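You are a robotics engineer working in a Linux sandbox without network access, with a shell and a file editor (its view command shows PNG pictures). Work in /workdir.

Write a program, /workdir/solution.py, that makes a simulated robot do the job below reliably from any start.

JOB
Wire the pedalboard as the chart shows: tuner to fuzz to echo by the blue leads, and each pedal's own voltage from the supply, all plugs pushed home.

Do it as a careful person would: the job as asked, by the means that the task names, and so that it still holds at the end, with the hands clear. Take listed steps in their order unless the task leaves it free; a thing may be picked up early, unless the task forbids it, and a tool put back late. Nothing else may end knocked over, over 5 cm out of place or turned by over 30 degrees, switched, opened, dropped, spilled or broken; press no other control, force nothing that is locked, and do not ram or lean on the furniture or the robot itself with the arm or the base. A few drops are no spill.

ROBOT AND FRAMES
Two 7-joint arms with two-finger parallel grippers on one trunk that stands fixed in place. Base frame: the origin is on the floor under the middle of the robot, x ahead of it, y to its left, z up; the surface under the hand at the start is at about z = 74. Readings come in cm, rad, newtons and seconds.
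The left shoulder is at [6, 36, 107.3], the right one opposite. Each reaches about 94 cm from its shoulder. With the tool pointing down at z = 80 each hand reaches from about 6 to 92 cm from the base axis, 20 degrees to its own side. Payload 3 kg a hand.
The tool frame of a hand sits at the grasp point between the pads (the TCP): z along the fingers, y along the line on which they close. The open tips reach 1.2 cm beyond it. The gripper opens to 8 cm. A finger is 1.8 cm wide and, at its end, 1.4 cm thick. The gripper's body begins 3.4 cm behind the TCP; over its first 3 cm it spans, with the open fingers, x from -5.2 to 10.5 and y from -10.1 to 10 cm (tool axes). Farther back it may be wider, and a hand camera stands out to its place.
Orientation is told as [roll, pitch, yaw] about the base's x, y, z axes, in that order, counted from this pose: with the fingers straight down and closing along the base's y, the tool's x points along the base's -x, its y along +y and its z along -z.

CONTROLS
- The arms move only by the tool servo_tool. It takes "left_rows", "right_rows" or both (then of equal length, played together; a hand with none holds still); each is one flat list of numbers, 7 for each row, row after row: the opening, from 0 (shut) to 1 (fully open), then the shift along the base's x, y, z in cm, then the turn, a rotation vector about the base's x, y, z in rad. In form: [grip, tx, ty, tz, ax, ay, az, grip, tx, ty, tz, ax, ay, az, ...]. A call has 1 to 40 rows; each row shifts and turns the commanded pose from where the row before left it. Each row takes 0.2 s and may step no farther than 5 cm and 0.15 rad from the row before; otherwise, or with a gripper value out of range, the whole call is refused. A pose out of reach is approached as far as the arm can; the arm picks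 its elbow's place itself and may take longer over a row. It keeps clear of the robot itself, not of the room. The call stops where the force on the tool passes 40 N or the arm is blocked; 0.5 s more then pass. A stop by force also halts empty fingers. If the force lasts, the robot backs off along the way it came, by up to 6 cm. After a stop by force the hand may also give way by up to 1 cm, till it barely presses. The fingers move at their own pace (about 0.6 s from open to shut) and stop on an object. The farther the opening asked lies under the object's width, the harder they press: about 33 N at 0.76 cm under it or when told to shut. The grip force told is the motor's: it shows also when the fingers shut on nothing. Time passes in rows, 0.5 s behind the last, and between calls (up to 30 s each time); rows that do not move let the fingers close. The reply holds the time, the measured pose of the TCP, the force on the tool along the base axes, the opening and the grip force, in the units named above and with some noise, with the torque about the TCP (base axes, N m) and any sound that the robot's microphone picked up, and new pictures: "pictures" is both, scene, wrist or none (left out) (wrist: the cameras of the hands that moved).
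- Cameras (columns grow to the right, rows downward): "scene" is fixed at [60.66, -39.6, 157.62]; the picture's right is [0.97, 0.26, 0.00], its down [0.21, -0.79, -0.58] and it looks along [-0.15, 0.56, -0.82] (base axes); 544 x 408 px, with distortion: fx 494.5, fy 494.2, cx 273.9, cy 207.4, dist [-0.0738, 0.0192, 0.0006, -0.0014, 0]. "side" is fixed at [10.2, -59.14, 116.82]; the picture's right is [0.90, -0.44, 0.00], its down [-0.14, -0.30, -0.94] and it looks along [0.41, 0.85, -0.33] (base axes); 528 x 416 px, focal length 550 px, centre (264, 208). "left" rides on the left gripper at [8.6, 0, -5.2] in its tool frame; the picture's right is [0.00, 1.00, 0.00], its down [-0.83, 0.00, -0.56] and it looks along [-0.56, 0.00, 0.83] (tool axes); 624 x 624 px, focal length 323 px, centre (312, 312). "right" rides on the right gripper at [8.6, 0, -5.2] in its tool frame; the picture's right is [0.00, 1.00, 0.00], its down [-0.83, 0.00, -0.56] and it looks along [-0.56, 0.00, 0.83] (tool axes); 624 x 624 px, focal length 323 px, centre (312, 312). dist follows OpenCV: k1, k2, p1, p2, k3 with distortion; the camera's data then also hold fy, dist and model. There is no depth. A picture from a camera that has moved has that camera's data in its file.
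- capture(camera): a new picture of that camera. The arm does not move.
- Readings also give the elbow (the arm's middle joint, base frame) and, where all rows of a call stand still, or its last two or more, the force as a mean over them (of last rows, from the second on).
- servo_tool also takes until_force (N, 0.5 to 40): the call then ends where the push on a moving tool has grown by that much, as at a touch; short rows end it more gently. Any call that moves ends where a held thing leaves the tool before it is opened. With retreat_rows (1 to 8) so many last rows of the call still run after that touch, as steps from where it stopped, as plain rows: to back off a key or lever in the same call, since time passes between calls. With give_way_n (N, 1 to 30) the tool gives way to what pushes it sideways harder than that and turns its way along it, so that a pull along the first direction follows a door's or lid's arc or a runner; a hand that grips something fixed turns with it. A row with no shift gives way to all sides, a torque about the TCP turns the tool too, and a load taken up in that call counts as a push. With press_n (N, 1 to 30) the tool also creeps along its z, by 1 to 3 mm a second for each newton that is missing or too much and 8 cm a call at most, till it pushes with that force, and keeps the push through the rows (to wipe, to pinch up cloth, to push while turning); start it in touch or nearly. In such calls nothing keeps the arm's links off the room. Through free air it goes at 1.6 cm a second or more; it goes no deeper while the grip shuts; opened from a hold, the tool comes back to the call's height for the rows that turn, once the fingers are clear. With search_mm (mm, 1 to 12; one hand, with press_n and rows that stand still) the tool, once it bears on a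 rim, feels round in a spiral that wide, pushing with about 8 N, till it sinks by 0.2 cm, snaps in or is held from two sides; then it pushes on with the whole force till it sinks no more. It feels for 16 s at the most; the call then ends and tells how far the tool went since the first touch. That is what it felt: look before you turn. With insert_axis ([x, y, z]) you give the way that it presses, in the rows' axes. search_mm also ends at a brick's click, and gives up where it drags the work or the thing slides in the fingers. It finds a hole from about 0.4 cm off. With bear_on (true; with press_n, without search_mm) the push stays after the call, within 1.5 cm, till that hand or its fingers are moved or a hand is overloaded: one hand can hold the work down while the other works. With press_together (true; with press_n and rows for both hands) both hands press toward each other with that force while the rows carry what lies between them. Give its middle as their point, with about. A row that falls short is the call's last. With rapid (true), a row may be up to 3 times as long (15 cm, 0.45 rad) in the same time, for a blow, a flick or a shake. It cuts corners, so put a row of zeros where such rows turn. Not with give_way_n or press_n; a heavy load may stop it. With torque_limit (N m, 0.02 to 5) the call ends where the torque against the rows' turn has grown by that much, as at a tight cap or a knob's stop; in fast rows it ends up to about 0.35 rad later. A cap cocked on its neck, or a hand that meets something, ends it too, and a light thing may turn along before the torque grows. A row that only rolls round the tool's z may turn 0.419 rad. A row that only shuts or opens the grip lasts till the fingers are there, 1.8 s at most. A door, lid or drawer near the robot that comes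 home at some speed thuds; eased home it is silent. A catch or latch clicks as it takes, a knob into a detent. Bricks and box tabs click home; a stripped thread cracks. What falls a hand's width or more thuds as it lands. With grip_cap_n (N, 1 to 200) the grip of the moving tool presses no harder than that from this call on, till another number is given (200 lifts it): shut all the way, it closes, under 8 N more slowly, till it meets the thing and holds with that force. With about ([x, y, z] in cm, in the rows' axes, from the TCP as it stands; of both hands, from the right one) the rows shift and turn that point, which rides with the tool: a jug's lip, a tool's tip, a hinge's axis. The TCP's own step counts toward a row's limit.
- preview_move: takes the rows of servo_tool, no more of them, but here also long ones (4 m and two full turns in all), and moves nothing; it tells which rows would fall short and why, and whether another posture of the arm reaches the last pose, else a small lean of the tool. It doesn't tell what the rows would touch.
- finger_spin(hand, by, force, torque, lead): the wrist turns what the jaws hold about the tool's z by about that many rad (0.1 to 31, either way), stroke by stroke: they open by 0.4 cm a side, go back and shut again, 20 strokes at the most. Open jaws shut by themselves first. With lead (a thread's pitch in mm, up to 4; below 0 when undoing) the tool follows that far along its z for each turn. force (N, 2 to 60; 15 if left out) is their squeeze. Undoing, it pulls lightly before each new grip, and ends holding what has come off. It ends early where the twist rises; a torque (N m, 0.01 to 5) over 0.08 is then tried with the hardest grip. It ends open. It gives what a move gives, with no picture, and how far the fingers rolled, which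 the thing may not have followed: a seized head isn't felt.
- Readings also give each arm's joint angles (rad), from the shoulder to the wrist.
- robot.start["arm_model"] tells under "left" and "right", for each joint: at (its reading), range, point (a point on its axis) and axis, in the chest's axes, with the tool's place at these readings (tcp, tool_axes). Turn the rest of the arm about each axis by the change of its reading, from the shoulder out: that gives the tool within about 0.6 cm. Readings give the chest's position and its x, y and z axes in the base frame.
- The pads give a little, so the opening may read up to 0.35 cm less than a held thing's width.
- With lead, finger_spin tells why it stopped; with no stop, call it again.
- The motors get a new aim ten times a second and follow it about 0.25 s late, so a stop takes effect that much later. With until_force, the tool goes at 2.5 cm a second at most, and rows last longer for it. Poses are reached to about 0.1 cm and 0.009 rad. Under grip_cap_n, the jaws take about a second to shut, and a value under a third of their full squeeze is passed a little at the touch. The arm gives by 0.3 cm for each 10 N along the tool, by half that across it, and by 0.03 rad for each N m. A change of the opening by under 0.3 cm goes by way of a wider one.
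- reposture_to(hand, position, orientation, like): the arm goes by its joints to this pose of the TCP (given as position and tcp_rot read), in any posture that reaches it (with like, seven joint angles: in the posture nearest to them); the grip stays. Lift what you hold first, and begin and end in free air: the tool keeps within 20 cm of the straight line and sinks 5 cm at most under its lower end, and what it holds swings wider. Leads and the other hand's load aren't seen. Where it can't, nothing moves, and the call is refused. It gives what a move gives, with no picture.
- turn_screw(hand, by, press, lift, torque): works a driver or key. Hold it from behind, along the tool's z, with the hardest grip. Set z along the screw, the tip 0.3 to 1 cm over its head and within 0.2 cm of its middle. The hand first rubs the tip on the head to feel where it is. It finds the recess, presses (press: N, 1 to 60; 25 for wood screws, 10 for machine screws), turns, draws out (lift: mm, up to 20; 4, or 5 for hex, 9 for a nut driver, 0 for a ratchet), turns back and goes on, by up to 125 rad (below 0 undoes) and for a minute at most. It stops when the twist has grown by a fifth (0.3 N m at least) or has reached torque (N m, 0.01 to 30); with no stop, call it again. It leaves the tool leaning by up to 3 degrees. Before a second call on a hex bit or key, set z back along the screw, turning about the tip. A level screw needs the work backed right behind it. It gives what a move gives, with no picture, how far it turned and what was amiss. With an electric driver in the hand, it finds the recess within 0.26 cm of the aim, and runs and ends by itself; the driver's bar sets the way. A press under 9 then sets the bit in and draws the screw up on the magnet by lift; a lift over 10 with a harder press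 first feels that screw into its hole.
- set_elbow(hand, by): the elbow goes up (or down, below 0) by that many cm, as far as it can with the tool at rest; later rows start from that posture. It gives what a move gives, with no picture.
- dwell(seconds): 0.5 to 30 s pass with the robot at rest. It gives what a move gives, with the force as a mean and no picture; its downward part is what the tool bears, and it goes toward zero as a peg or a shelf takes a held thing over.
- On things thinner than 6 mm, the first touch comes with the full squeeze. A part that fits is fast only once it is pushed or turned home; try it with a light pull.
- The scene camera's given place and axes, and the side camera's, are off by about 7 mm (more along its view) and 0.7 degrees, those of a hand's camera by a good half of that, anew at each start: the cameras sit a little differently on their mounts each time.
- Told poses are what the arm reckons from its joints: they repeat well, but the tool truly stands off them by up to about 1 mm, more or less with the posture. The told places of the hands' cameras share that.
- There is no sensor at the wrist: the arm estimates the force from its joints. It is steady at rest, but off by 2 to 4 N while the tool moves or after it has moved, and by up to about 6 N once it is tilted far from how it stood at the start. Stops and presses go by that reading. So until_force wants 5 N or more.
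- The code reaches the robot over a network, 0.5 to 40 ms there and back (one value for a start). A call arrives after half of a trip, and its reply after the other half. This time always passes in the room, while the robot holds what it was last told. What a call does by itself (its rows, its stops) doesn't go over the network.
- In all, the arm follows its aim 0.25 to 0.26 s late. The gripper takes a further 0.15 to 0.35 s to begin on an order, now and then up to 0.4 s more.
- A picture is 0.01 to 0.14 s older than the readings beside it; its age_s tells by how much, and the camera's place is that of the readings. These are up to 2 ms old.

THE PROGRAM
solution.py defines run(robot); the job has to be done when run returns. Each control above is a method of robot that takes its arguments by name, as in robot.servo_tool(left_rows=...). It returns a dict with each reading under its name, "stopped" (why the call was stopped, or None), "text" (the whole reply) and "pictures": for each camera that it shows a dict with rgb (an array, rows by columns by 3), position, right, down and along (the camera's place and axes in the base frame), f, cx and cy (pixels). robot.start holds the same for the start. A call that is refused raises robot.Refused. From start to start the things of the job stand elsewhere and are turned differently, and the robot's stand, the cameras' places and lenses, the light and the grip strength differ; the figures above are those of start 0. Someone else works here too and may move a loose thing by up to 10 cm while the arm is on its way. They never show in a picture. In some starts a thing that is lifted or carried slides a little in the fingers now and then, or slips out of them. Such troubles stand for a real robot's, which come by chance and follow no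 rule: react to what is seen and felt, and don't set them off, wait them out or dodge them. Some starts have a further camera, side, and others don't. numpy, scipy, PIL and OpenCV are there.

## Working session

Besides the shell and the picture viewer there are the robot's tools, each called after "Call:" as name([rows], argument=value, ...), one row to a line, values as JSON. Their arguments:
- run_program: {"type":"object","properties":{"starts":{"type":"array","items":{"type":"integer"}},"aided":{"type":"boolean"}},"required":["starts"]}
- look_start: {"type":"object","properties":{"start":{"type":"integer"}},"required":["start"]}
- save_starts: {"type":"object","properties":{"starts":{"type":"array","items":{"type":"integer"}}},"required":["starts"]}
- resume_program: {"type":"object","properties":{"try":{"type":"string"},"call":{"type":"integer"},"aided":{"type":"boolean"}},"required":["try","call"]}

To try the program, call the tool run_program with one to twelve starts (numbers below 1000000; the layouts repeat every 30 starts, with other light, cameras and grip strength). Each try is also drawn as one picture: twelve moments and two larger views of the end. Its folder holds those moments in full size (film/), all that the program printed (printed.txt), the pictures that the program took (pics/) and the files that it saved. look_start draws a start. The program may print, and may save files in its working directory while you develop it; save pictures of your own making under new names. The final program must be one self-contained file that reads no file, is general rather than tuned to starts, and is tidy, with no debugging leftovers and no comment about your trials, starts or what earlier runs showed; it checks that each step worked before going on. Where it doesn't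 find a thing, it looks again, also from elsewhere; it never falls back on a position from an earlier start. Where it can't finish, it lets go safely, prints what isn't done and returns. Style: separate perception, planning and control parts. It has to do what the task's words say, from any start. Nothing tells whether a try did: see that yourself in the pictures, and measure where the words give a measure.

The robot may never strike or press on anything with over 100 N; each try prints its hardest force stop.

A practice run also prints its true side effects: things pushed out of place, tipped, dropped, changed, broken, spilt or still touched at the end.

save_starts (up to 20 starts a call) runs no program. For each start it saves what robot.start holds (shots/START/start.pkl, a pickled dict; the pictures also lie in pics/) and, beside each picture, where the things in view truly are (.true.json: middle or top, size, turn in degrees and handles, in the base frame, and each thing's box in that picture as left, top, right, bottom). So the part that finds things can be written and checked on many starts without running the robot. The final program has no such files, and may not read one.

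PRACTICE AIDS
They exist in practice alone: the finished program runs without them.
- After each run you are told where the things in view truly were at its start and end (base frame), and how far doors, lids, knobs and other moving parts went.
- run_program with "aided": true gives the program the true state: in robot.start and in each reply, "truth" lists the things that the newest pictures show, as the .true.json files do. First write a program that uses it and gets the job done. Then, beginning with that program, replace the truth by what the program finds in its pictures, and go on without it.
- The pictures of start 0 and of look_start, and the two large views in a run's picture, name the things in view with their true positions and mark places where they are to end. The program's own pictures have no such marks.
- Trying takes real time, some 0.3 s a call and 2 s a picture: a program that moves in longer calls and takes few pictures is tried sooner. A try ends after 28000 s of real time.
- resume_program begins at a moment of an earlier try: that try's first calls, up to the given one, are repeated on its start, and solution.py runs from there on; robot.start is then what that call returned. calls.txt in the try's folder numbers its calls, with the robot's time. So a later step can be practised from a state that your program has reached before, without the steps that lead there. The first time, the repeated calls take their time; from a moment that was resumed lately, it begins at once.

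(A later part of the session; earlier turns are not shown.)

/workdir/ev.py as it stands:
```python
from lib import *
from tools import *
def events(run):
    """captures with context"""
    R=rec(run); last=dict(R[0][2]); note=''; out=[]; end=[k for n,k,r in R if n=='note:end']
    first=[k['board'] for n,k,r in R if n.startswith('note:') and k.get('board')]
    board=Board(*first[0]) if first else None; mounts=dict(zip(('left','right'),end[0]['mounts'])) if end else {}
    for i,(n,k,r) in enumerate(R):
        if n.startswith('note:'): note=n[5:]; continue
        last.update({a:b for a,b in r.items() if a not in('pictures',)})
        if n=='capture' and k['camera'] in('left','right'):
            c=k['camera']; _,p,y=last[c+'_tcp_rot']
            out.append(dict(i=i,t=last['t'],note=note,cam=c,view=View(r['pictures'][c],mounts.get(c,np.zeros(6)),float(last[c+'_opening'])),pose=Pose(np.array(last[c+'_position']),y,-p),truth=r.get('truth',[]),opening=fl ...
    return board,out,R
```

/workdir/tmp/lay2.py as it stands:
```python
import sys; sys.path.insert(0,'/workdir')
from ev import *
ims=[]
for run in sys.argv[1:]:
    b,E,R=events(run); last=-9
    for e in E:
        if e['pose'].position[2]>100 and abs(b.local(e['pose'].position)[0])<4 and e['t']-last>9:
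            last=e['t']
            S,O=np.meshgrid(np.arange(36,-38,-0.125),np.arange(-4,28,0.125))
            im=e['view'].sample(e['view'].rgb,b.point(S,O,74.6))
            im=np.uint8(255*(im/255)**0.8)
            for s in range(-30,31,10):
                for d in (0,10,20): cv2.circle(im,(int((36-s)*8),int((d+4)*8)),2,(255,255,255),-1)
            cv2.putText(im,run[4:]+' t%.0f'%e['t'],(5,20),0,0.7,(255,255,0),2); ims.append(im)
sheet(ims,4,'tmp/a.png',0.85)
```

Call:
run_program(starts=[77,80,89,60,85,74,79,81,86,66,68,69], aided=true)

```text
start 77: the program ran to its end; ended at 662 s after 288 calls; force stops 0; side effects: none; picture: runs/035_start77/film.png
truly, at the start (base frame, cm): blue patch lead middle [56.8, 20.1, 74.5]; patch plug middle [49.7, 29.2, 74.7], turned 27.0 degrees; patch plug middle [53.5, 31.1, 74.7], turned 28.0 degrees; blue patch lead middle [64.3, 2.1, 74.5]; patch plug middle [62.7, -9.3, 74.7], turned 162.0 degrees; patch plug middle [58.7, -8.0, 74.7], turned 160.0 degrees; black power lead middle [63.4, 15.3, 74.3]; power plug middle [60.6, 24.7, 74.6], turned 0.0 degrees; power plug middle [62.5, 25.8, 74.5], turned 15.0 degrees; black power lead middle [52.0, 5.3, 74.3]; power plug middle [53.5, -5.0, 74.5], turned 177.0 degrees; power plug middle [49.3, -4.8, 74.5], turned 177.0 degrees; door lever middle [33.9, 55.1, 102.1], turned to -0.0 degrees (shut 0.0, open 40.0); rectifier valve middle [69.2, -18.4, 79.4], turned -65.0 degrees; small valve middle [63.4, -18.4, 78.2], turned -30.0 degrees; small valve middle [63.4, -23.6, 78.2], turned -70.0 degrees
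truly, at the end (base frame, cm): blue patch lead middle [55.1, 7.7, 76.0]; patch plug middle [65.6, 15.4, 77.8], turned -89.0 degrees; patch plug middle [65.7, 0.2, 77.8], turned -90.0 degrees; blue patch lead middle [64.5, -0.4, 74.4]; patch plug middle [60.2, -11.9, 74.7], turned 148.0 degrees; patch plug middle [53.2, -4.8, 75.4], turned 123.0 degrees; black power lead middle [54.2, 5.1, 75.5]; power plug middle [62.0, -2.9, 74.8], turned 55.0 degrees; power plug middle [65.0, 9.8, 77.7], turned 90.0 degrees; black power lead middle [53.5, 3.4, 74.2]; power plug middle [54.1, -6.7, 74.6], turned 169.0 degrees; power plug middle [51.7, -6.7, 74.6], turned -177.0 degrees; pedalboard middle [72.4, 12.3, 77.9], turned -90.0 degrees; small valve middle [63.4, -18.4, 78.2], turned -30.0 degrees; fuse middle [57.5, -18.4, 76.0], turned -90.0 degrees; wiring chart middle [89.4, 18.5, 87.7], turned -89.0 degrees
truly, parts that move: door lever turns from 0 (shut) to 40 (open) degrees: -0 at the start, -0 to -0 on the way, -0 at the end; door turns from 0 (shut) to 100 (open) degrees: 0 at the start, 0 to 0 on the way, 0 at the end
19 Dragging a blue lead into the open left
50 Dragging a black lead into the open left
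83 blue>echo in left
135 blue>fuzz out left
154   hold [-1.43  0.06  0.42 -0.11  0.5 ]
154 Trouble: fuzz out is not where it was
184 blue>fuzz out left
187 Trouble: there is no room for the fingers
194 blue>fuzz out left
233 black cord to LAY left
290 black>LAY left
349 black>LAY left
410 black>LAY left
471 black>supply 18 V left
531 Laying the lead in supply 18 V again left
584 black>echo 18 V left
622 black>LAY left
629 Trouble: there is no room for the fingers
642 Unplugging echo 18 V to make way for another lead.
662 Laying the lead in supply 18 V again left
real 1468 cpu 82 {'servo_tool': 1166, 'capture': 118, 'dwell': 67, 'reposture_to': 15} 3

start 80: the program ran to its end; ended at 392 s after 188 calls; force stops 0; side effects: none; picture: runs/035_start80/film.png
truly, at the start (base frame, cm): blue patch lead middle [44.0, 29.5, 74.3]; patch plug middle [44.3, 41.1, 74.7], turned -12.0 degrees; patch plug middle [48.4, 40.2, 74.7], turned -12.0 degrees; blue patch lead middle [52.5, 18.2, 74.5]; patch plug middle [56.5, 7.3, 74.7], turned -169.0 degrees; patch plug middle [53.3, 6.8, 74.7], turned -166.0 degrees; black power lead middle [55.3, 27.8, 74.3]; power plug middle [52.5, 37.9, 74.5], turned 4.0 degrees; power plug middle [56.6, 38.2, 74.5], turned 4.0 degrees; black power lead middle [45.9, 4.9, 74.3]; power plug middle [46.7, -5.6, 74.5], turned 173.0 degrees; power plug middle [42.6, -5.0, 74.5], turned 173.0 degrees; small valve middle [58.4, -13.4, 78.2], turned -30.0 degrees; fuse middle [52.5, -13.4, 76.0], turned -90.0 degrees; rectifier valve middle [64.2, -13.4, 79.4], turned -65.0 degrees; pilot bulb middle [52.5, -18.6, 76.5], turned -90.0 degrees
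truly, at the end (base frame, cm): blue patch lead middle [49.8, 32.6, 76.0]; patch plug middle [60.9, 35.9, 77.8], turned -88.0 degrees; patch plug middle [61.0, 30.7, 77.8], turned -88.0 degrees; blue patch lead middle [50.9, 15.5, 76.0]; patch plug middle [61.3, 23.5, 77.8], turned -88.0 degrees; patch plug middle [61.8, 8.3, 77.8], turned -88.0 degrees; black power lead middle [51.3, 11.2, 76.2]; power plug middle [60.8, 17.8, 77.9], turned -87.0 degrees; power plug middle [61.3, 4.7, 77.8], turned -89.0 degrees; black power lead middle [51.1, 20.0, 76.0]; power plug middle [60.5, 27.0, 77.8], turned -87.0 degrees; power plug middle [61.0, 13.9, 77.8], turned -88.0 degrees; door lever middle [28.9, 60.1, 102.1], turned to -0.0 degrees (shut 0.0, open 40.0); amplifier chassis middle [62.0, -40.0, 79.9], turned -90.0 degrees
truly, parts that move: door lever turns from 0 (shut) to 40 (open) degrees: -0 at the start, -0 to -0 on the way, -0 at the end
19 blue>echo in left
54   hold [-2.22 -0.01  0.93 -0.01  0.55]
69 blue>fuzz out left
84   hold [-1.63 -0.03  0.57 -0.01  0.49]
99 black>supply 9 V left
163 black>fuzz 9 V left
197 black>supply 18 V left
251 black>echo 18 V left
282 blue>fuzz in left
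325   hold [-1.06 -0.02  0.58 -0.    0.58]
340 blue>tuner out left
360   hold [-1.31 -0.05  0.53 -0.    0.53]
383   seats [-0.05 -0.04 -0.1  -0.02  0.03  0.01 -0.01 -0.11]
392 The pedalboard is wired.
real 1009 cpu 36 {'servo_tool': 814, 'capture': 88, 'dwell': 38, 'reposture_to': 16} 8

start 89: the program ran to its end; ended at 868 s after 383 calls; force stops 0; side effects: none; picture: runs/035_start89/film.png
truly, at the start (base frame, cm): blue patch lead middle [59.4, 18.5, 74.5]; patch plug middle [55.1, 29.3, 74.7], turned 12.0 degrees; patch plug middle [59.0, 29.8, 74.7], turned 12.0 degrees; blue patch lead middle [64.1, 12.2, 74.4]; patch plug middle [66.7, 0.9, 74.7], turned -178.0 degrees; patch plug middle [62.5, 0.8, 74.7], turned -179.0 degrees; black power lead middle [64.7, 27.0, 74.3]; power plug middle [63.0, 37.4, 74.5], turned -2.0 degrees; power plug middle [67.2, 37.2, 74.5], turned -2.0 degrees; black power lead middle [57.6, 4.3, 74.3]; power plug middle [57.9, -6.2, 74.5], turned 170.0 degrees; power plug middle [53.8, -5.5, 74.5], turned 170.0 degrees; door lever middle [38.9, 60.1, 102.1], turned to -0.0 degrees (shut 0.0, open 40.0); fuse middle [62.5, -13.4, 76.0], turned -90.0 degrees; pilot bulb middle [62.5, -18.6, 76.5], turned -90.0 degrees; small valve middle [68.4, -13.4, 78.2], turned -30.0 degrees
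truly, at the end (base frame, cm): blue patch lead middle [59.2, 31.8, 76.0]; patch plug middle [69.8, 36.3, 77.8], turned -82.0 degrees; patch plug middle [70.5, 31.1, 77.8], turned -82.0 degrees; blue patch lead middle [62.1, 14.6, 77.0]; patch plug middle [73.8, 9.0, 77.8], turned 98.0 degrees; patch plug middle [71.6, 24.0, 77.8], turned 99.0 degrees; black power lead middle [63.6, 11.4, 76.0]; power plug middle [71.7, 18.4, 77.9], turned -82.0 degrees; power plug middle [73.7, 5.3, 77.8], turned -82.0 degrees; black power lead middle [61.8, 19.6, 75.9]; power plug middle [70.4, 27.5, 77.8], turned -81.0 degrees; power plug middle [72.4, 14.4, 77.8], turned -82.0 degrees; door lever middle [38.9, 60.1, 102.1], turned to -0.0 degrees (shut 0.0, open 40.0); door middle [10.0, 60.1, 99.9], turned to 0.0 degrees (shut 0.0, open 100.0)
truly, parts that move: door lever turns from 0 (shut) to 40 (open) degrees: -0 at the start, -0 to -0 on the way, -0 at the end; door turns from 0 (shut) to 100 (open) degrees: 0 at the start, 0 to 0 on the way, 0 at the end
18 black cord to LAY left
33 Trouble: something is in the way of the fingers
36 blue>fuzz in left
86 blue>tuner out left
119 black>fuzz 9 V left
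180 black>supply 9 V left
213 black cord to LAY left
263 black>LAY left
315 Dragging a blue lead into the open left
345 black>LAY left
402 black>supply 18 V left
442   hold [-1.42  0.13  0.81  0.17  0.3 ]
448   rock -0.3 True
457 black>echo 18 V left
490 Trouble: no loose lead is to be seen
496 Dragging a blue lead into the open left
522 blue cord to LAY left
575 Dragging a blue lead into the open left
597 blue>fuzz out left
653 blue>echo in left
656 Trouble: there is no room for the fingers
663 Laying the lead in fuzz out again left
713 Laying the lead in fuzz out again left
762 blue>echo in left
803   hold [-2.04  0.09  0.6   0.01  0.58]
818 blue>fuzz out left
838   hold [-1.76  0.05  0.48  0.03  0.54]
860   seats [-0.07 -0.1  -0.01 -0.04  0.14  0.13  0.07  0.19]
868 The pedalboard is wired.
real 2043 cpu 67 {'servo_tool': 1711, 'capture': 126, 'dwell': 108, 'reposture_to': 18} 8

start 60: the program ran to its end; ended at 381 s after 177 calls; force stops 0; side effects: none; picture: runs/035_start60/film.png
truly, at the start (base frame, cm): blue patch lead middle [43.2, 17.2, 74.3]; patch plug middle [39.0, 28.0, 74.7], turned 10.0 degrees; patch plug middle [43.2, 28.7, 74.7], turned 11.0 degrees; blue patch lead middle [48.1, 3.1, 74.4]; patch plug middle [50.8, -8.1, 74.7], turned -176.0 degrees; patch plug middle [46.7, -8.4, 74.7], turned -176.0 degrees; black power lead middle [51.3, 13.9, 74.3]; power plug middle [47.4, 23.6, 74.5], turned 10.0 degrees; power plug middle [51.6, 24.3, 74.5], turned 10.0 degrees; black power lead middle [37.8, 9.6, 74.3]; power plug middle [44.4, 1.5, 74.5], turned -152.0 degrees; power plug middle [40.7, -0.4, 74.5], turned -152.0 degrees; rectifier valve middle [59.2, -18.4, 79.4], turned -65.0 degrees; power valve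 middle [65.0, -18.4, 78.7], turned -50.0 degrees; power valve middle [65.0, -23.6, 78.7], turned -145.0 degrees; small valve middle [53.4, -18.4, 78.2], turned -30.0 degrees
truly, at the end (base frame, cm): blue patch lead middle [40.1, 32.8, 74.3]; patch plug middle [51.0, 37.1, 74.7], turned -81.0 degrees; patch plug middle [51.8, 30.4, 74.7], turned -90.0 degrees; blue patch lead middle [46.7, 11.1, 76.0]; patch plug middle [58.3, 17.0, 77.8], turned -98.0 degrees; patch plug middle [56.0, 2.0, 77.8], turned -99.0 degrees; black power lead middle [45.9, 15.3, 75.9]; power plug middle [47.9, 24.5, 74.7], turned -26.0 degrees; power plug middle [50.1, 25.3, 74.8], turned -13.0 degrees; black power lead middle [47.6, 15.1, 75.9]; power plug middle [58.2, 20.7, 77.8], turned -98.0 degrees; power plug middle [56.2, 7.6, 77.8], turned -99.0 degrees; pedalboard middle [64.5, 12.9, 77.9], turned -99.0 degrees; door lever middle [23.9, 55.1, 102.1], turned to -0.0 degrees (shut 0.0, open 40.0); wiring chart middle [82.8, 16.8, 87.7], turned -91.0 degrees
truly, parts that move: door lever turns from 0 (shut) to 40 (open) degrees: -0 at the start, -0 to -0 on the way, -0 at the end
19 blue>LAY left
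64 blue>echo in left
100   hold [-2.47 -0.16  0.57  0.    0.53]
115 blue>fuzz out left
129   hold [-1.13 -0.12  0.59  0.01  0.49]
148 Dragging a black lead into the open left
177 black>supply 9 V left
237 black>fuzz 9 V left
240 Trouble: the plug is not where it was seen
246 black>fuzz 9 V left
276 blue>LAY left
328 black>supply 18 V right
367 Trouble: the lead is caught or has slipped out
381 Trouble: it found no way there; nothing moved
381 Trouble: it found no way there; nothing moved
381 Trouble: it found no way there; nothing moved
381 Trouble: it found no way there; nothing moved
381 Trouble: it found no way there; nothing moved
381 Trouble: it found no way there; nothing moved
real 887 cpu 52 {'servo_tool': 699, 'capture': 75, 'reposture_to': 12, 'dwell': 31} 4

start 85: the program ran to its end; ended at 464 s after 219 calls; force stops 0; side effects: none; picture: runs/035_start85/film.png
truly, at the start (base frame, cm): blue patch lead middle [53.1, 9.5, 74.3]; patch plug middle [49.9, 20.6, 74.7], turned 5.0 degrees; patch plug middle [54.1, 21.1, 74.7], turned 5.0 degrees; blue patch lead middle [62.8, 9.6, 74.4]; patch plug middle [62.7, -1.8, 74.7], turned 169.0 degrees; patch plug middle [58.5, -1.2, 74.7], turned 169.0 degrees; black power lead middle [63.0, 22.6, 74.3]; power plug middle [56.4, 31.0, 74.5], turned 32.0 degrees; power plug middle [60.3, 32.5, 74.5], turned 26.0 degrees; black power lead middle [50.2, 9.2, 74.4]; power plug middle [50.6, -1.0, 74.6], turned 168.0 degrees; power plug middle [47.2, -0.9, 74.5], turned 175.0 degrees; door lever middle [33.9, 55.1, 102.1], turned to -0.0 degrees (shut 0.0, open 40.0); fuse middle [57.5, -18.4, 76.0], turned -90.0 degrees; small valve middle [63.4, -18.4, 78.2], turned -30.0 degrees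; pilot bulb middle [57.5, -23.6, 76.5], turned -90.0 degrees
truly, at the end (base frame, cm): blue patch lead middle [56.9, 10.7, 76.0]; patch plug middle [68.2, 17.4, 77.8], turned -95.0 degrees; patch plug middle [66.8, 2.3, 77.8], turned -96.0 degrees; blue patch lead middle [58.0, 28.4, 76.0]; patch plug middle [69.4, 29.8, 77.8], turned -95.0 degrees; patch plug middle [68.9, 24.6, 77.8], turned -95.0 degrees; black power lead middle [56.8, 6.6, 76.2]; power plug middle [67.1, 11.9, 77.8], turned -95.0 degrees; power plug middle [65.9, -1.2, 77.8], turned -95.0 degrees; black power lead middle [57.7, 15.1, 76.2]; power plug middle [66.7, 7.9, 77.8], turned 84.0 degrees; power plug middle [67.9, 21.1, 77.8], turned 85.0 degrees; door lever middle [33.9, 55.1, 102.1], turned to -0.0 degrees (shut 0.0, open 40.0); door middle [5.0, 55.1, 99.9], turned to 0.0 degrees (shut 0.0, open 100.0)
truly, parts that move: door lever turns from 0 (shut) to 40 (open) degrees: -0 at the start, -0 to -0 on the way, -0 at the end; door turns from 0 (shut) to 100 (open) degrees: 0 at the start, 0 to 0 on the way, 0 at the end
20 blue cord to LAY right
81 blue>echo in left
133 blue>fuzz out left
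168 black>supply 9 V left
226 black>fuzz 9 V left
263 black>supply 18 V left
321 black>echo 18 V left
359 blue>fuzz in left
417 blue>tuner out left
456   seats [ 0.01  0.04  0.04 -0.02  0.04  0.06  0.04  0.07]
464 The pedalboard is wired.
real 1129 cpu 52 {'servo_tool': 899, 'capture': 98, 'dwell': 53, 'reposture_to': 12} 8

start 74: the program ran to its end; ended at 857 s after 369 calls; force stops 0; side effects: none; picture: runs/035_start74/film.png
truly, at the start (base frame, cm): blue patch lead middle [51.8, 15.6, 74.3]; patch plug middle [49.0, 26.8, 74.7], turned 3.0 degrees; patch plug middle [53.2, 27.1, 74.7], turned 3.0 degrees; blue patch lead middle [69.0, 15.7, 74.3]; patch plug middle [65.7, 4.7, 74.7], turned 153.0 degrees; patch plug middle [62.0, 6.6, 74.7], turned 153.0 degrees; black power lead middle [63.6, 24.4, 74.3]; power plug middle [61.0, 34.5, 74.5], turned 3.0 degrees; power plug middle [65.2, 34.7, 74.5], turned 3.0 degrees; black power lead middle [63.5, 4.6, 74.5]; power plug middle [62.5, -5.6, 74.5], turned 165.0 degrees; power plug middle [58.4, -4.5, 74.5], turned 165.0 degrees; door lever middle [33.9, 60.1, 102.1], turned to -0.0 degrees (shut 0.0, open 40.0); rectifier valve middle [69.2, -13.4, 79.4], turned -65.0 degrees; power valve middle [75.0, -13.4, 78.7], turned -50.0 degrees; small valve middle [63.4, -13.4, 78.2], turned -30.0 degrees
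truly, at the end (base frame, cm): blue patch lead middle [60.0, 33.9, 76.0]; patch plug middle [71.1, 36.7, 77.8], turned -90.0 degrees; patch plug middle [71.2, 31.5, 77.8], turned -90.0 degrees; blue patch lead middle [60.5, 16.5, 76.1]; patch plug middle [71.2, 24.3, 77.8], turned -90.0 degrees; patch plug middle [71.2, 9.1, 77.8], turned -90.0 degrees; black power lead middle [60.9, 12.3, 75.9]; power plug middle [70.6, 18.7, 77.8], turned -90.0 degrees; power plug middle [70.6, 5.5, 77.8], turned -91.0 degrees; black power lead middle [60.9, 21.1, 75.7]; power plug middle [70.5, 27.9, 77.8], turned -89.0 degrees; power plug middle [70.6, 14.7, 77.8], turned -90.0 degrees; door lever middle [33.9, 60.1, 102.1], turned to -0.0 degrees (shut 0.0, open 40.0); door middle [5.0, 60.1, 99.9], turned to 0.0 degrees (shut 0.0, open 100.0)
truly, parts that move: door lever turns from 0 (shut) to 40 (open) degrees: -0 at the start, -0 to -0 on the way, -0 at the end; door turns from 0 (shut) to 100 (open) degrees: 0 at the start, 0 to 0 on the way, 0 at the end
20 Dragging a blue lead into the open left
38 Trouble: the fingers shut to 0.00 cm, not to 0.55 cm
47 Raking a blue lead away from the board left
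75 black>supply 9 V left
126 black>fuzz 9 V left
161 black>LAY left
225 blue>fuzz in left
288 blue>tuner out left
325 black>LAY left
380 black>LAY left
436 black>LAY left
495 black>LAY left
552 black cord to LAY left
604 Dragging a blue lead into the open left
626 black>supply 18 V left
675   rock -0.3 True
683 black>echo 18 V left
722 Dragging a blue lead into the open left
744 blue>echo in left
804 blue>fuzz out left
822   hold [-1.6   0.07  0.56 -0.    0.58]
830   rock -0.3 False
832   rock 0.3 True
849   seats [ 0.01 -0.02  0.1   0.03  0.11  0.1  -0.01  0.1 ]
857 The pedalboard is wired.
real 1978 cpu 79 {'servo_tool': 1649, 'capture': 126, 'reposture_to': 14, 'dwell': 91} 8

start 79: the program ran to its end; ended at 739 s after 308 calls; force stops 0; side effects: none; picture: runs/035_start79/film.png
truly, at the start (base frame, cm): blue patch lead middle [60.0, 14.0, 74.5]; patch plug middle [56.1, 25.1, 74.7], turned 8.0 degrees; patch plug middle [60.1, 25.4, 74.7], turned 10.0 degrees; blue patch lead middle [65.0, 5.4, 74.5]; patch plug middle [66.3, -6.2, 74.7], turned 178.0 degrees; patch plug middle [62.0, -5.6, 74.7], turned 176.0 degrees; black power lead middle [64.6, 23.7, 74.3]; power plug middle [62.8, 34.0, 74.5], turned -2.0 degrees; power plug middle [67.0, 33.8, 74.5], turned -2.0 degrees; black power lead middle [55.4, 14.5, 74.4]; power plug middle [57.3, 4.9, 74.6], turned 174.0 degrees; power plug middle [53.8, 3.7, 74.5], turned -176.0 degrees; door lever middle [38.9, 55.1, 102.1], turned to -0.0 degrees (shut 0.0, open 40.0); rectifier valve middle [74.2, -18.4, 79.4], turned -65.0 degrees; small valve middle [68.4, -18.4, 78.2], turned -30.0 degrees; small valve middle [68.4, -23.6, 78.2], turned -70.0 degrees
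truly, at the end (base frame, cm): blue patch lead middle [58.9, 22.5, 76.0]; patch plug middle [70.2, 20.5, 77.8], turned -86.0 degrees; blue patch lead middle [60.6, 5.1, 76.3]; patch plug middle [71.6, -1.8, 77.8], turned 94.0 degrees; patch plug middle [70.6, 13.3, 77.8], turned 94.0 degrees; black power lead middle [61.2, 0.6, 76.1]; power plug middle [70.4, 7.7, 77.8], turned -85.0 degrees; power plug middle [71.3, -5.5, 77.8], turned -86.0 degrees; black power lead middle [60.6, 9.6, 76.0]; power plug middle [70.6, 3.7, 77.9], turned -86.0 degrees; door lever middle [38.9, 55.1, 102.1], turned to -0.0 degrees (shut 0.0, open 40.0); door middle [10.0, 55.1, 99.9], turned to 0.0 degrees (shut 0.0, open 100.0)
truly, parts that move: door lever turns from 0 (shut) to 40 (open) degrees: -0 at the start, -0 to -0 on the way, -0 at the end; door turns from 0 (shut) to 100 (open) degrees: 0 at the start, 0 to 0 on the way, 0 at the end
18 blue>tuner out left
56   hold [-1.12 -0.01  0.43  0.02  0.55]
71 blue>fuzz in left
94   rock -0.3 False
96   rock 0.3 False
96   push False 0.18 -0.86
122 black>LAY left
186 blue>echo in left
228   hold [-1.89 -0.04  0.26 -0.09  0.61]
243 Laying the lead in echo in again left
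282   hold [-1.31 -0.04  0.64 -0.    0.55]
296 Laying the lead in echo in again left
347 blue>fuzz out left
404 blue>echo in left
436 black>supply 9 V left
492 black>fuzz 9 V left
523 black>supply 18 V left
564 Trouble: the plug does not sit well in the fingers
578 black>LAY left
631 black>supply 18 V left
689 black>echo 18 V left
730   seats [-0.09 -0.09 -0.01 -0.05  0.01 -0.01  0.03 -0.08]
739 The pedalboard is wired.
real 1806 cpu 56 {'servo_tool': 1520, 'capture': 109, 'dwell': 94, 'reposture_to': 12} 8

start 81: the program ran to its end; ended at 806 s after 327 calls; force stops 0; side effects: none; picture: runs/035_start81/film.png
truly, at the start (base frame, cm): blue patch lead middle [39.8, 25.4, 74.3]; patch plug middle [39.3, 36.9, 74.7], turned -8.0 degrees; patch plug middle [43.5, 36.3, 74.7], turned -8.0 degrees; blue patch lead middle [48.9, 4.0, 74.3]; patch plug middle [51.4, -7.3, 74.7], turned -178.0 degrees; patch plug middle [47.2, -7.5, 74.7], turned -178.0 degrees; black power lead middle [39.8, 23.0, 74.7]; power plug middle [46.2, 29.6, 74.6], turned 148.0 degrees; power plug middle [48.6, 28.9, 74.6], turned 118.0 degrees; black power lead middle [39.8, 2.3, 74.3]; power plug middle [43.6, -6.3, 74.5], turned -176.0 degrees; power plug middle [39.5, -9.1, 74.5], turned -174.0 degrees; door lever middle [23.9, 55.1, 102.1], turned to -0.0 degrees (shut 0.0, open 40.0); rectifier valve middle [59.2, -18.4, 79.4], turned -65.0 degrees; power valve middle [65.0, -18.4, 78.7], turned -50.0 degrees; small valve middle [53.4, -18.4, 78.2], turned -30.0 degrees
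truly, at the end (base frame, cm): blue patch lead middle [39.7, 25.4, 74.3]; patch plug middle [39.3, 36.9, 74.7], turned -9.0 degrees; patch plug middle [43.4, 36.3, 74.7], turned -8.0 degrees; blue patch lead middle [44.7, 14.0, 76.0]; patch plug middle [55.8, 21.0, 77.8], turned -94.0 degrees; patch plug middle [54.8, 5.9, 77.8], turned -94.0 degrees; black power lead middle [40.8, 11.3, 76.1]; power plug middle [54.5, 11.5, 77.9], turned 91.0 degrees; power plug middle [42.4, 19.1, 74.8], turned 100.0 degrees; black power lead middle [44.8, 9.7, 75.9]; power plug middle [54.8, 15.5, 77.8], turned -93.0 degrees; power plug middle [53.9, 2.3, 77.8], turned -94.0 degrees; pedalboard middle [62.3, 17.4, 77.9], turned -94.0 degrees; amplifier chassis middle [57.0, -45.0, 79.9], turned -90.0 degrees; pilot bulb middle [47.5, -23.6, 76.5], turned -90.0 degrees; wiring chart middle [81.1, 4.2, 87.7], turned -85.0 degrees
truly, parts that move: door lever turns from 0 (shut) to 40 (open) degrees: -0 at the start, -0 to -0 on the way, -0 at the end
19 blue>echo in left
58   hold [-1.12  0.03  0.4  -0.01  0.53]
73 blue>fuzz out left
88   hold [-1.4   0.01  0.44 -0.04  0.47]
103 black>supply 18 V left
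170 Laying the lead in supply 18 V again left
227 black>supply 18 V left
285 black>echo 18 V left
318 black>fuzz 9 V left
366   rock -0.3 True
378 Laying the lead in fuzz 9 V again left
429 Laying the lead in fuzz 9 V again left
480 black>supply 9 V left
532 black>fuzz 9 V left
535 Trouble: there is no room for the fingers
541 Laying the lead in supply 9 V again left
592 black>fuzz 9 V left
595 Trouble: there is no room for the fingers
602 Laying the lead in supply 9 V again left
651 black>supply 9 V left
703 Laying the lead in supply 9 V again left
752 black>supply 9 V left
806 Laying the lead in supply 9 V again left
real 1985 cpu 59 {'servo_tool': 1676, 'capture': 99, 'reposture_to': 12, 'dwell': 123} 5

start 86: the program ran to its end; ended at 538 s after 244 calls; force stops 0; side effects: none; picture: runs/035_start86/film.png
truly, at the start (base frame, cm): blue patch lead middle [59.7, 21.6, 74.7]; patch plug middle [54.9, 31.7, 74.7], turned 20.0 degrees; patch plug middle [58.7, 33.3, 74.7], turned 20.0 degrees; blue patch lead middle [64.8, 4.0, 74.3]; patch plug middle [67.5, -7.2, 74.7], turned -176.0 degrees; patch plug middle [63.4, -7.4, 74.7], turned -178.0 degrees; black power lead middle [59.4, 14.7, 74.5]; power plug middle [63.0, 25.2, 74.5], turned -29.0 degrees; power plug middle [67.2, 21.2, 74.5], turned -34.0 degrees; black power lead middle [57.2, 11.0, 74.3]; power plug middle [56.3, 1.4, 74.5], turned 159.0 degrees; power plug middle [54.6, 0.6, 74.5], turned 174.0 degrees; door lever middle [38.9, 55.1, 102.1], turned to -0.0 degrees (shut 0.0, open 40.0); door middle [10.0, 55.1, 99.9], turned to 0.0 degrees (shut 0.0, open 100.0); fuse middle [62.5, -18.4, 76.0], turned -90.0 degrees; pilot bulb middle [62.5, -23.6, 76.5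], turned -90.0 degrees
truly, at the end (base frame, cm): blue patch lead middle [62.0, 23.0, 76.1]; patch plug middle [73.1, 24.4, 77.8], turned -92.0 degrees; patch plug middle [72.9, 19.2, 77.8], turned -92.0 degrees; blue patch lead middle [61.6, 5.0, 76.0]; patch plug middle [72.6, 12.0, 77.8], turned -92.0 degrees; patch plug middle [71.9, -3.2, 77.8], turned -93.0 degrees; black power lead middle [61.7, 0.6, 76.1]; power plug middle [71.7, 6.4, 77.8], turned -92.0 degrees; power plug middle [71.1, -6.7, 77.8], turned -93.0 degrees; black power lead middle [62.2, 9.8, 75.9]; power plug middle [72.1, 15.6, 77.8], turned -92.0 degrees; power plug middle [71.6, 2.4, 77.8], turned -93.0 degrees; door lever middle [38.9, 55.1, 102.1], turned to -0.0 degrees (shut 0.0, open 40.0); door middle [10.0, 55.1, 99.9], turned to 0.0 degrees (shut 0.0, open 100.0)
truly, parts that move: door lever turns from 0 (shut) to 40 (open) degrees: -0 at the start, -0 to -0 on the way, -0 at the end; door turns from 0 (shut) to 100 (open) degrees: 0 at the start, 0 to 0 on the way, 0 at the end
21 blue cord to LAY left
66 blue>LAY left
117 black>fuzz 9 V left
158   hold [-1.93 -0.05  0.75 -0.11  0.26]
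164   rock -0.3 False
167   rock 0.3 False
167   push False 0.78 -2.28
169   hold [-1.55 -0.15  0.62 -0.19  0.23]
169 Trouble: the plug does not sit well in the fingers
178 black>fuzz 9 V left
223 black>supply 9 V left
251 blue>fuzz out left
294   hold [-1.15  0.05  0.51  0.    0.56]
308 blue>echo in left
329   hold [-1.12  0.03  0.47 -0.    0.52]
344 black>supply 18 V left
399 black>echo 18 V left
433 blue>fuzz in left
475   hold [-1.29  0.04  0.52  0.02  0.61]
490 blue>tuner out left
508   hold [-1.34  0.02  0.51 -0.01  0.6 ]
530   seats [-0.01 -0.06 -0.01 -0.1  -0.04 -0.03 -0.01  0.01]
538 The pedalboard is wired.
real 1245 cpu 60 {'servo_tool': 991, 'capture': 89, 'reposture_to': 22, 'dwell': 65} 8

start 66: the program ran to its end; ended at 420 s after 198 calls; force stops 1, the hardest at 40 N; side effects: none; picture: runs/035_start66/film.png
truly, at the start (base frame, cm): blue patch lead middle [39.4, 25.6, 74.5]; patch plug middle [39.6, 37.2, 74.7], turned -11.0 degrees; patch plug middle [43.7, 36.2, 74.7], turned -11.0 degrees; blue patch lead middle [49.4, 12.4, 74.3]; patch plug middle [51.4, 1.0, 74.7], turned 180.0 degrees; patch plug middle [47.2, 1.0, 74.7], turned 180.0 degrees; black power lead middle [59.3, 32.8, 74.3]; power plug middle [54.5, 41.9, 74.5], turned 19.0 degrees; power plug middle [58.4, 43.3, 74.5], turned 19.0 degrees; black power lead middle [38.4, 16.0, 74.3]; power plug middle [43.6, 7.0, 74.5], turned -162.0 degrees; power plug middle [39.6, 5.6, 74.5], turned -161.0 degrees; small valve middle [53.4, -13.4, 78.2], turned -30.0 degrees; fuse middle [47.5, -13.4, 76.0], turned -90.0 degrees; rectifier valve middle [59.2, -13.4, 79.4], turned -65.0 degrees; pilot bulb middle [47.5, -18.6, 76.5], turned -90.0 degrees
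truly, at the end (base frame, cm): blue patch lead middle [48.0, 28.9, 76.0]; patch plug middle [59.3, 31.3, 77.8], turned -91.0 degrees; patch plug middle [59.1, 26.1, 77.8], turned -91.0 degrees; blue patch lead middle [48.2, 11.4, 76.0]; patch plug middle [59.0, 18.9, 77.8], turned -91.0 degrees; patch plug middle [58.7, 3.7, 77.8], turned -92.0 degrees; black power lead middle [48.5, 7.6, 76.0]; power plug middle [58.2, 13.3, 77.8], turned -91.0 degrees; power plug middle [57.9, 0.1, 77.7], turned -90.0 degrees; black power lead middle [48.6, 16.0, 76.0]; power plug middle [58.4, 22.5, 77.8], turned -91.0 degrees; power plug middle [58.2, 9.3, 77.8], turned -91.0 degrees; door lever middle [23.9, 60.1, 102.1], turned to -0.0 degrees (shut 0.0, open 40.0); amplifier chassis middle [57.0, -40.0, 79.9], turned -90.0 degrees; pilot bulb middle [47.5, -18.6, 76.5], turned -90.0 degrees; small valve middle [53.4, -18.6, 78.2], turned -70.0 degrees
truly, parts that move: door lever turns from 0 (shut) to 40 (open) degrees: -0 at the start, -0 to -0 on the way, -0 at the end
18 blue>echo in left
69 blue>fuzz out left
85   hold [-1.34  0.2   0.56 -0.    0.58]
99 blue>fuzz in left
161 blue>tuner out left
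180   hold [-1.37  0.19  0.59 -0.    0.62]
196 Dragging a black lead into the open left
218 black>supply 9 V left
275 black>fuzz 9 V left
305 black>supply 18 V left
310 Trouble: there is no room for the fingers
318 black>supply 18 V left
375 black>echo 18 V left
412   seats [-0.1  -0.09 -0.12 -0.05  0.03  0.06  0.06  0.29]
420 The pedalboard is wired.
real 1023 cpu 36 {'servo_tool': 845, 'capture': 80, 'dwell': 37, 'reposture_to': 12} 8

start 68: the program ran to its end; ended at 448 s after 212 calls; force stops 0; side effects: none; picture: runs/035_start68/film.png
truly, at the start (base frame, cm): blue patch lead middle [40.6, 29.8, 74.3]; patch plug middle [43.9, 40.9, 74.7], turned -28.0 degrees; patch plug middle [47.7, 38.9, 74.7], turned -28.0 degrees; blue patch lead middle [55.2, 18.4, 74.5]; patch plug middle [56.3, 6.9, 74.7], turned 178.0 degrees; patch plug middle [52.1, 7.4, 74.7], turned 175.0 degrees; black power lead middle [56.3, 20.5, 74.4]; power plug middle [49.0, 28.8, 74.6], turned 33.0 degrees; power plug middle [56.2, 31.2, 74.5], turned 14.0 degrees; black power lead middle [44.5, 15.4, 74.3]; power plug middle [46.2, 5.1, 74.5], turned 178.0 degrees; power plug middle [42.0, 5.2, 74.5], turned 178.0 degrees; rectifier valve middle [64.2, -13.4, 79.4], turned -65.0 degrees; small valve middle [58.4, -13.4, 78.2], turned -30.0 degrees; door lever middle [28.9, 60.1, 102.1], turned to -0.0 degrees (shut 0.0, open 40.0); fuse middle [52.5, -13.4, 76.0], turned -90.0 degrees
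truly, at the end (base frame, cm): blue patch lead middle [50.8, 20.3, 76.1]; patch plug middle [62.3, 26.5, 77.8], turned -97.0 degrees; patch plug middle [60.5, 11.4, 77.8], turned -97.0 degrees; blue patch lead middle [52.4, 37.3, 76.1]; patch plug middle [63.8, 38.8, 77.8], turned -97.0 degrees; patch plug middle [63.1, 33.6, 77.8], turned -97.0 degrees; black power lead middle [50.6, 15.8, 76.1]; power plug middle [61.0, 21.0, 77.8], turned -97.0 degrees; power plug middle [59.4, 7.9, 77.8], turned -97.0 degrees; black power lead middle [51.7, 24.8, 75.9]; power plug middle [62.1, 30.1, 77.8], turned -96.0 degrees; power plug middle [60.5, 17.0, 77.8], turned -97.0 degrees; door lever middle [28.9, 60.1, 102.1], turned to -0.0 degrees (shut 0.0, open 40.0); amplifier chassis middle [62.0, -40.0, 79.9], turned -90.0 degrees
truly, parts that move: door lever turns from 0 (shut) to 40 (open) degrees: -0 at the start, -0 to -0 on the way, -0 at the end
19 blue cord to LAY left
68 black>fuzz 9 V left
117 black>supply 9 V left
150 blue>fuzz out left
211 blue>echo in left
252 black>supply 18 V left
309 black>echo 18 V left
346 blue>fuzz in left
389   hold [-1.05 -0.04  0.78  0.13  0.61]
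404 blue>tuner out left
422   hold [-1.63 -0.05  0.58 -0.05  0.62]
443   seats [ 0.04 -0.03  0.09 -0.02  0.14  0.14  0.07  0.16]
448 The pedalboard is wired.
real 1130 cpu 48 {'servo_tool': 896, 'capture': 94, 'reposture_to': 24, 'dwell': 46} 8

start 69: the program ran to its end; ended at 382 s after 197 calls; force stops 0; side effects: none; picture: runs/035_start69/film.png
truly, at the start (base frame, cm): blue patch lead middle [36.5, 18.7, 74.3]; patch plug middle [39.0, 30.0, 74.7], turned -21.0 degrees; patch plug middle [42.5, 28.4, 74.7], turned -22.0 degrees; blue patch lead middle [51.0, 8.9, 74.5]; patch plug middle [52.7, -2.6, 74.7], turned 178.0 degrees; patch plug middle [48.6, -2.4, 74.7], turned 177.0 degrees; black power lead middle [47.3, 12.0, 74.3]; power plug middle [47.7, 22.0, 74.5], turned -13.0 degrees; power plug middle [51.4, 21.9, 74.5], turned -16.0 degrees; black power lead middle [41.8, 6.5, 74.4]; power plug middle [44.8, -3.3, 74.5], turned -173.0 degrees; power plug middle [41.1, -4.1, 74.5], turned -175.0 degrees; rectifier valve middle [59.2, -18.4, 79.4], turned -65.0 degrees; small valve middle [53.4, -18.4, 78.2], turned -30.0 degrees; power valve middle [65.0, -18.4, 78.7], turned -50.0 degrees; small valve middle [53.4, -23.6, 78.2], turned -70.0 degrees
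truly, at the end (base frame, cm): blue patch lead middle [45.0, 19.1, 76.0]; patch plug middle [55.5, 23.8, 77.8], turned -80.0 degrees; patch plug middle [56.4, 18.7, 77.8], turned -80.0 degrees; blue patch lead middle [48.6, 2.1, 76.1]; patch plug middle [57.7, 11.5, 77.8], turned -80.0 degrees; patch plug middle [60.3, -3.4, 77.8], turned -80.0 degrees; black power lead middle [49.5, -2.0, 76.2]; power plug middle [58.0, 5.9, 77.8], turned -80.0 degrees; power plug middle [60.3, -7.1, 77.8], turned -79.0 degrees; black power lead middle [42.4, 6.5, 74.3]; power plug middle [45.9, -3.2, 74.6], turned -170.0 degrees; power plug middle [44.4, -3.5, 74.6], turned -155.0 degrees; small valve middle [53.4, -18.4, 78.2], turned -30.0 degrees; rectifier valve middle [59.4, -18.7, 79.4], turned -72.0 degrees; fuse middle [47.5, -18.4, 76.0], turned -90.0 degrees; small valve middle [53.4, -23.6, 78.2], turned -70.0 degrees
truly, parts that move: door lever turns from 0 (shut) to 40 (open) degrees: -0 at the start, -0 to -0 on the way, -0 at the end
18 blue>echo in left
73 blue>fuzz out left
105 black>supply 9 V left
118 Trouble: something is in the way of the fingers
133 black>supply 9 V left
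141 Trouble: there is no room for the fingers
154 black>supply 18 V left
212 black>echo 18 V left
237   rock -0.3 True
250 blue>fuzz in left
293   hold [-1.36  0.03  0.54  0.01  0.57]
308 blue>tuner out left
344 Trouble: no loose lead is to be seen
350 Trouble: no loose lead is to be seen
357 Trouble: no loose lead is to be seen
363 Trouble: no loose lead is to be seen
369 Trouble: no loose lead is to be seen
375 Trouble: no loose lead is to be seen
382 Trouble: no loose lead is to be seen
real 957 cpu 52 {'servo_tool': 735, 'capture': 121, 'dwell': 29, 'reposture_to': 1} 6
```

```bash
cd /workdir; cp -r src tmp/src_035; python tmp/lay2.py 035_start69 035_start60; cp tmp/a.png tmp/b.png; python tmp/lay2.py 035_start81
```

```text
(no output)
```

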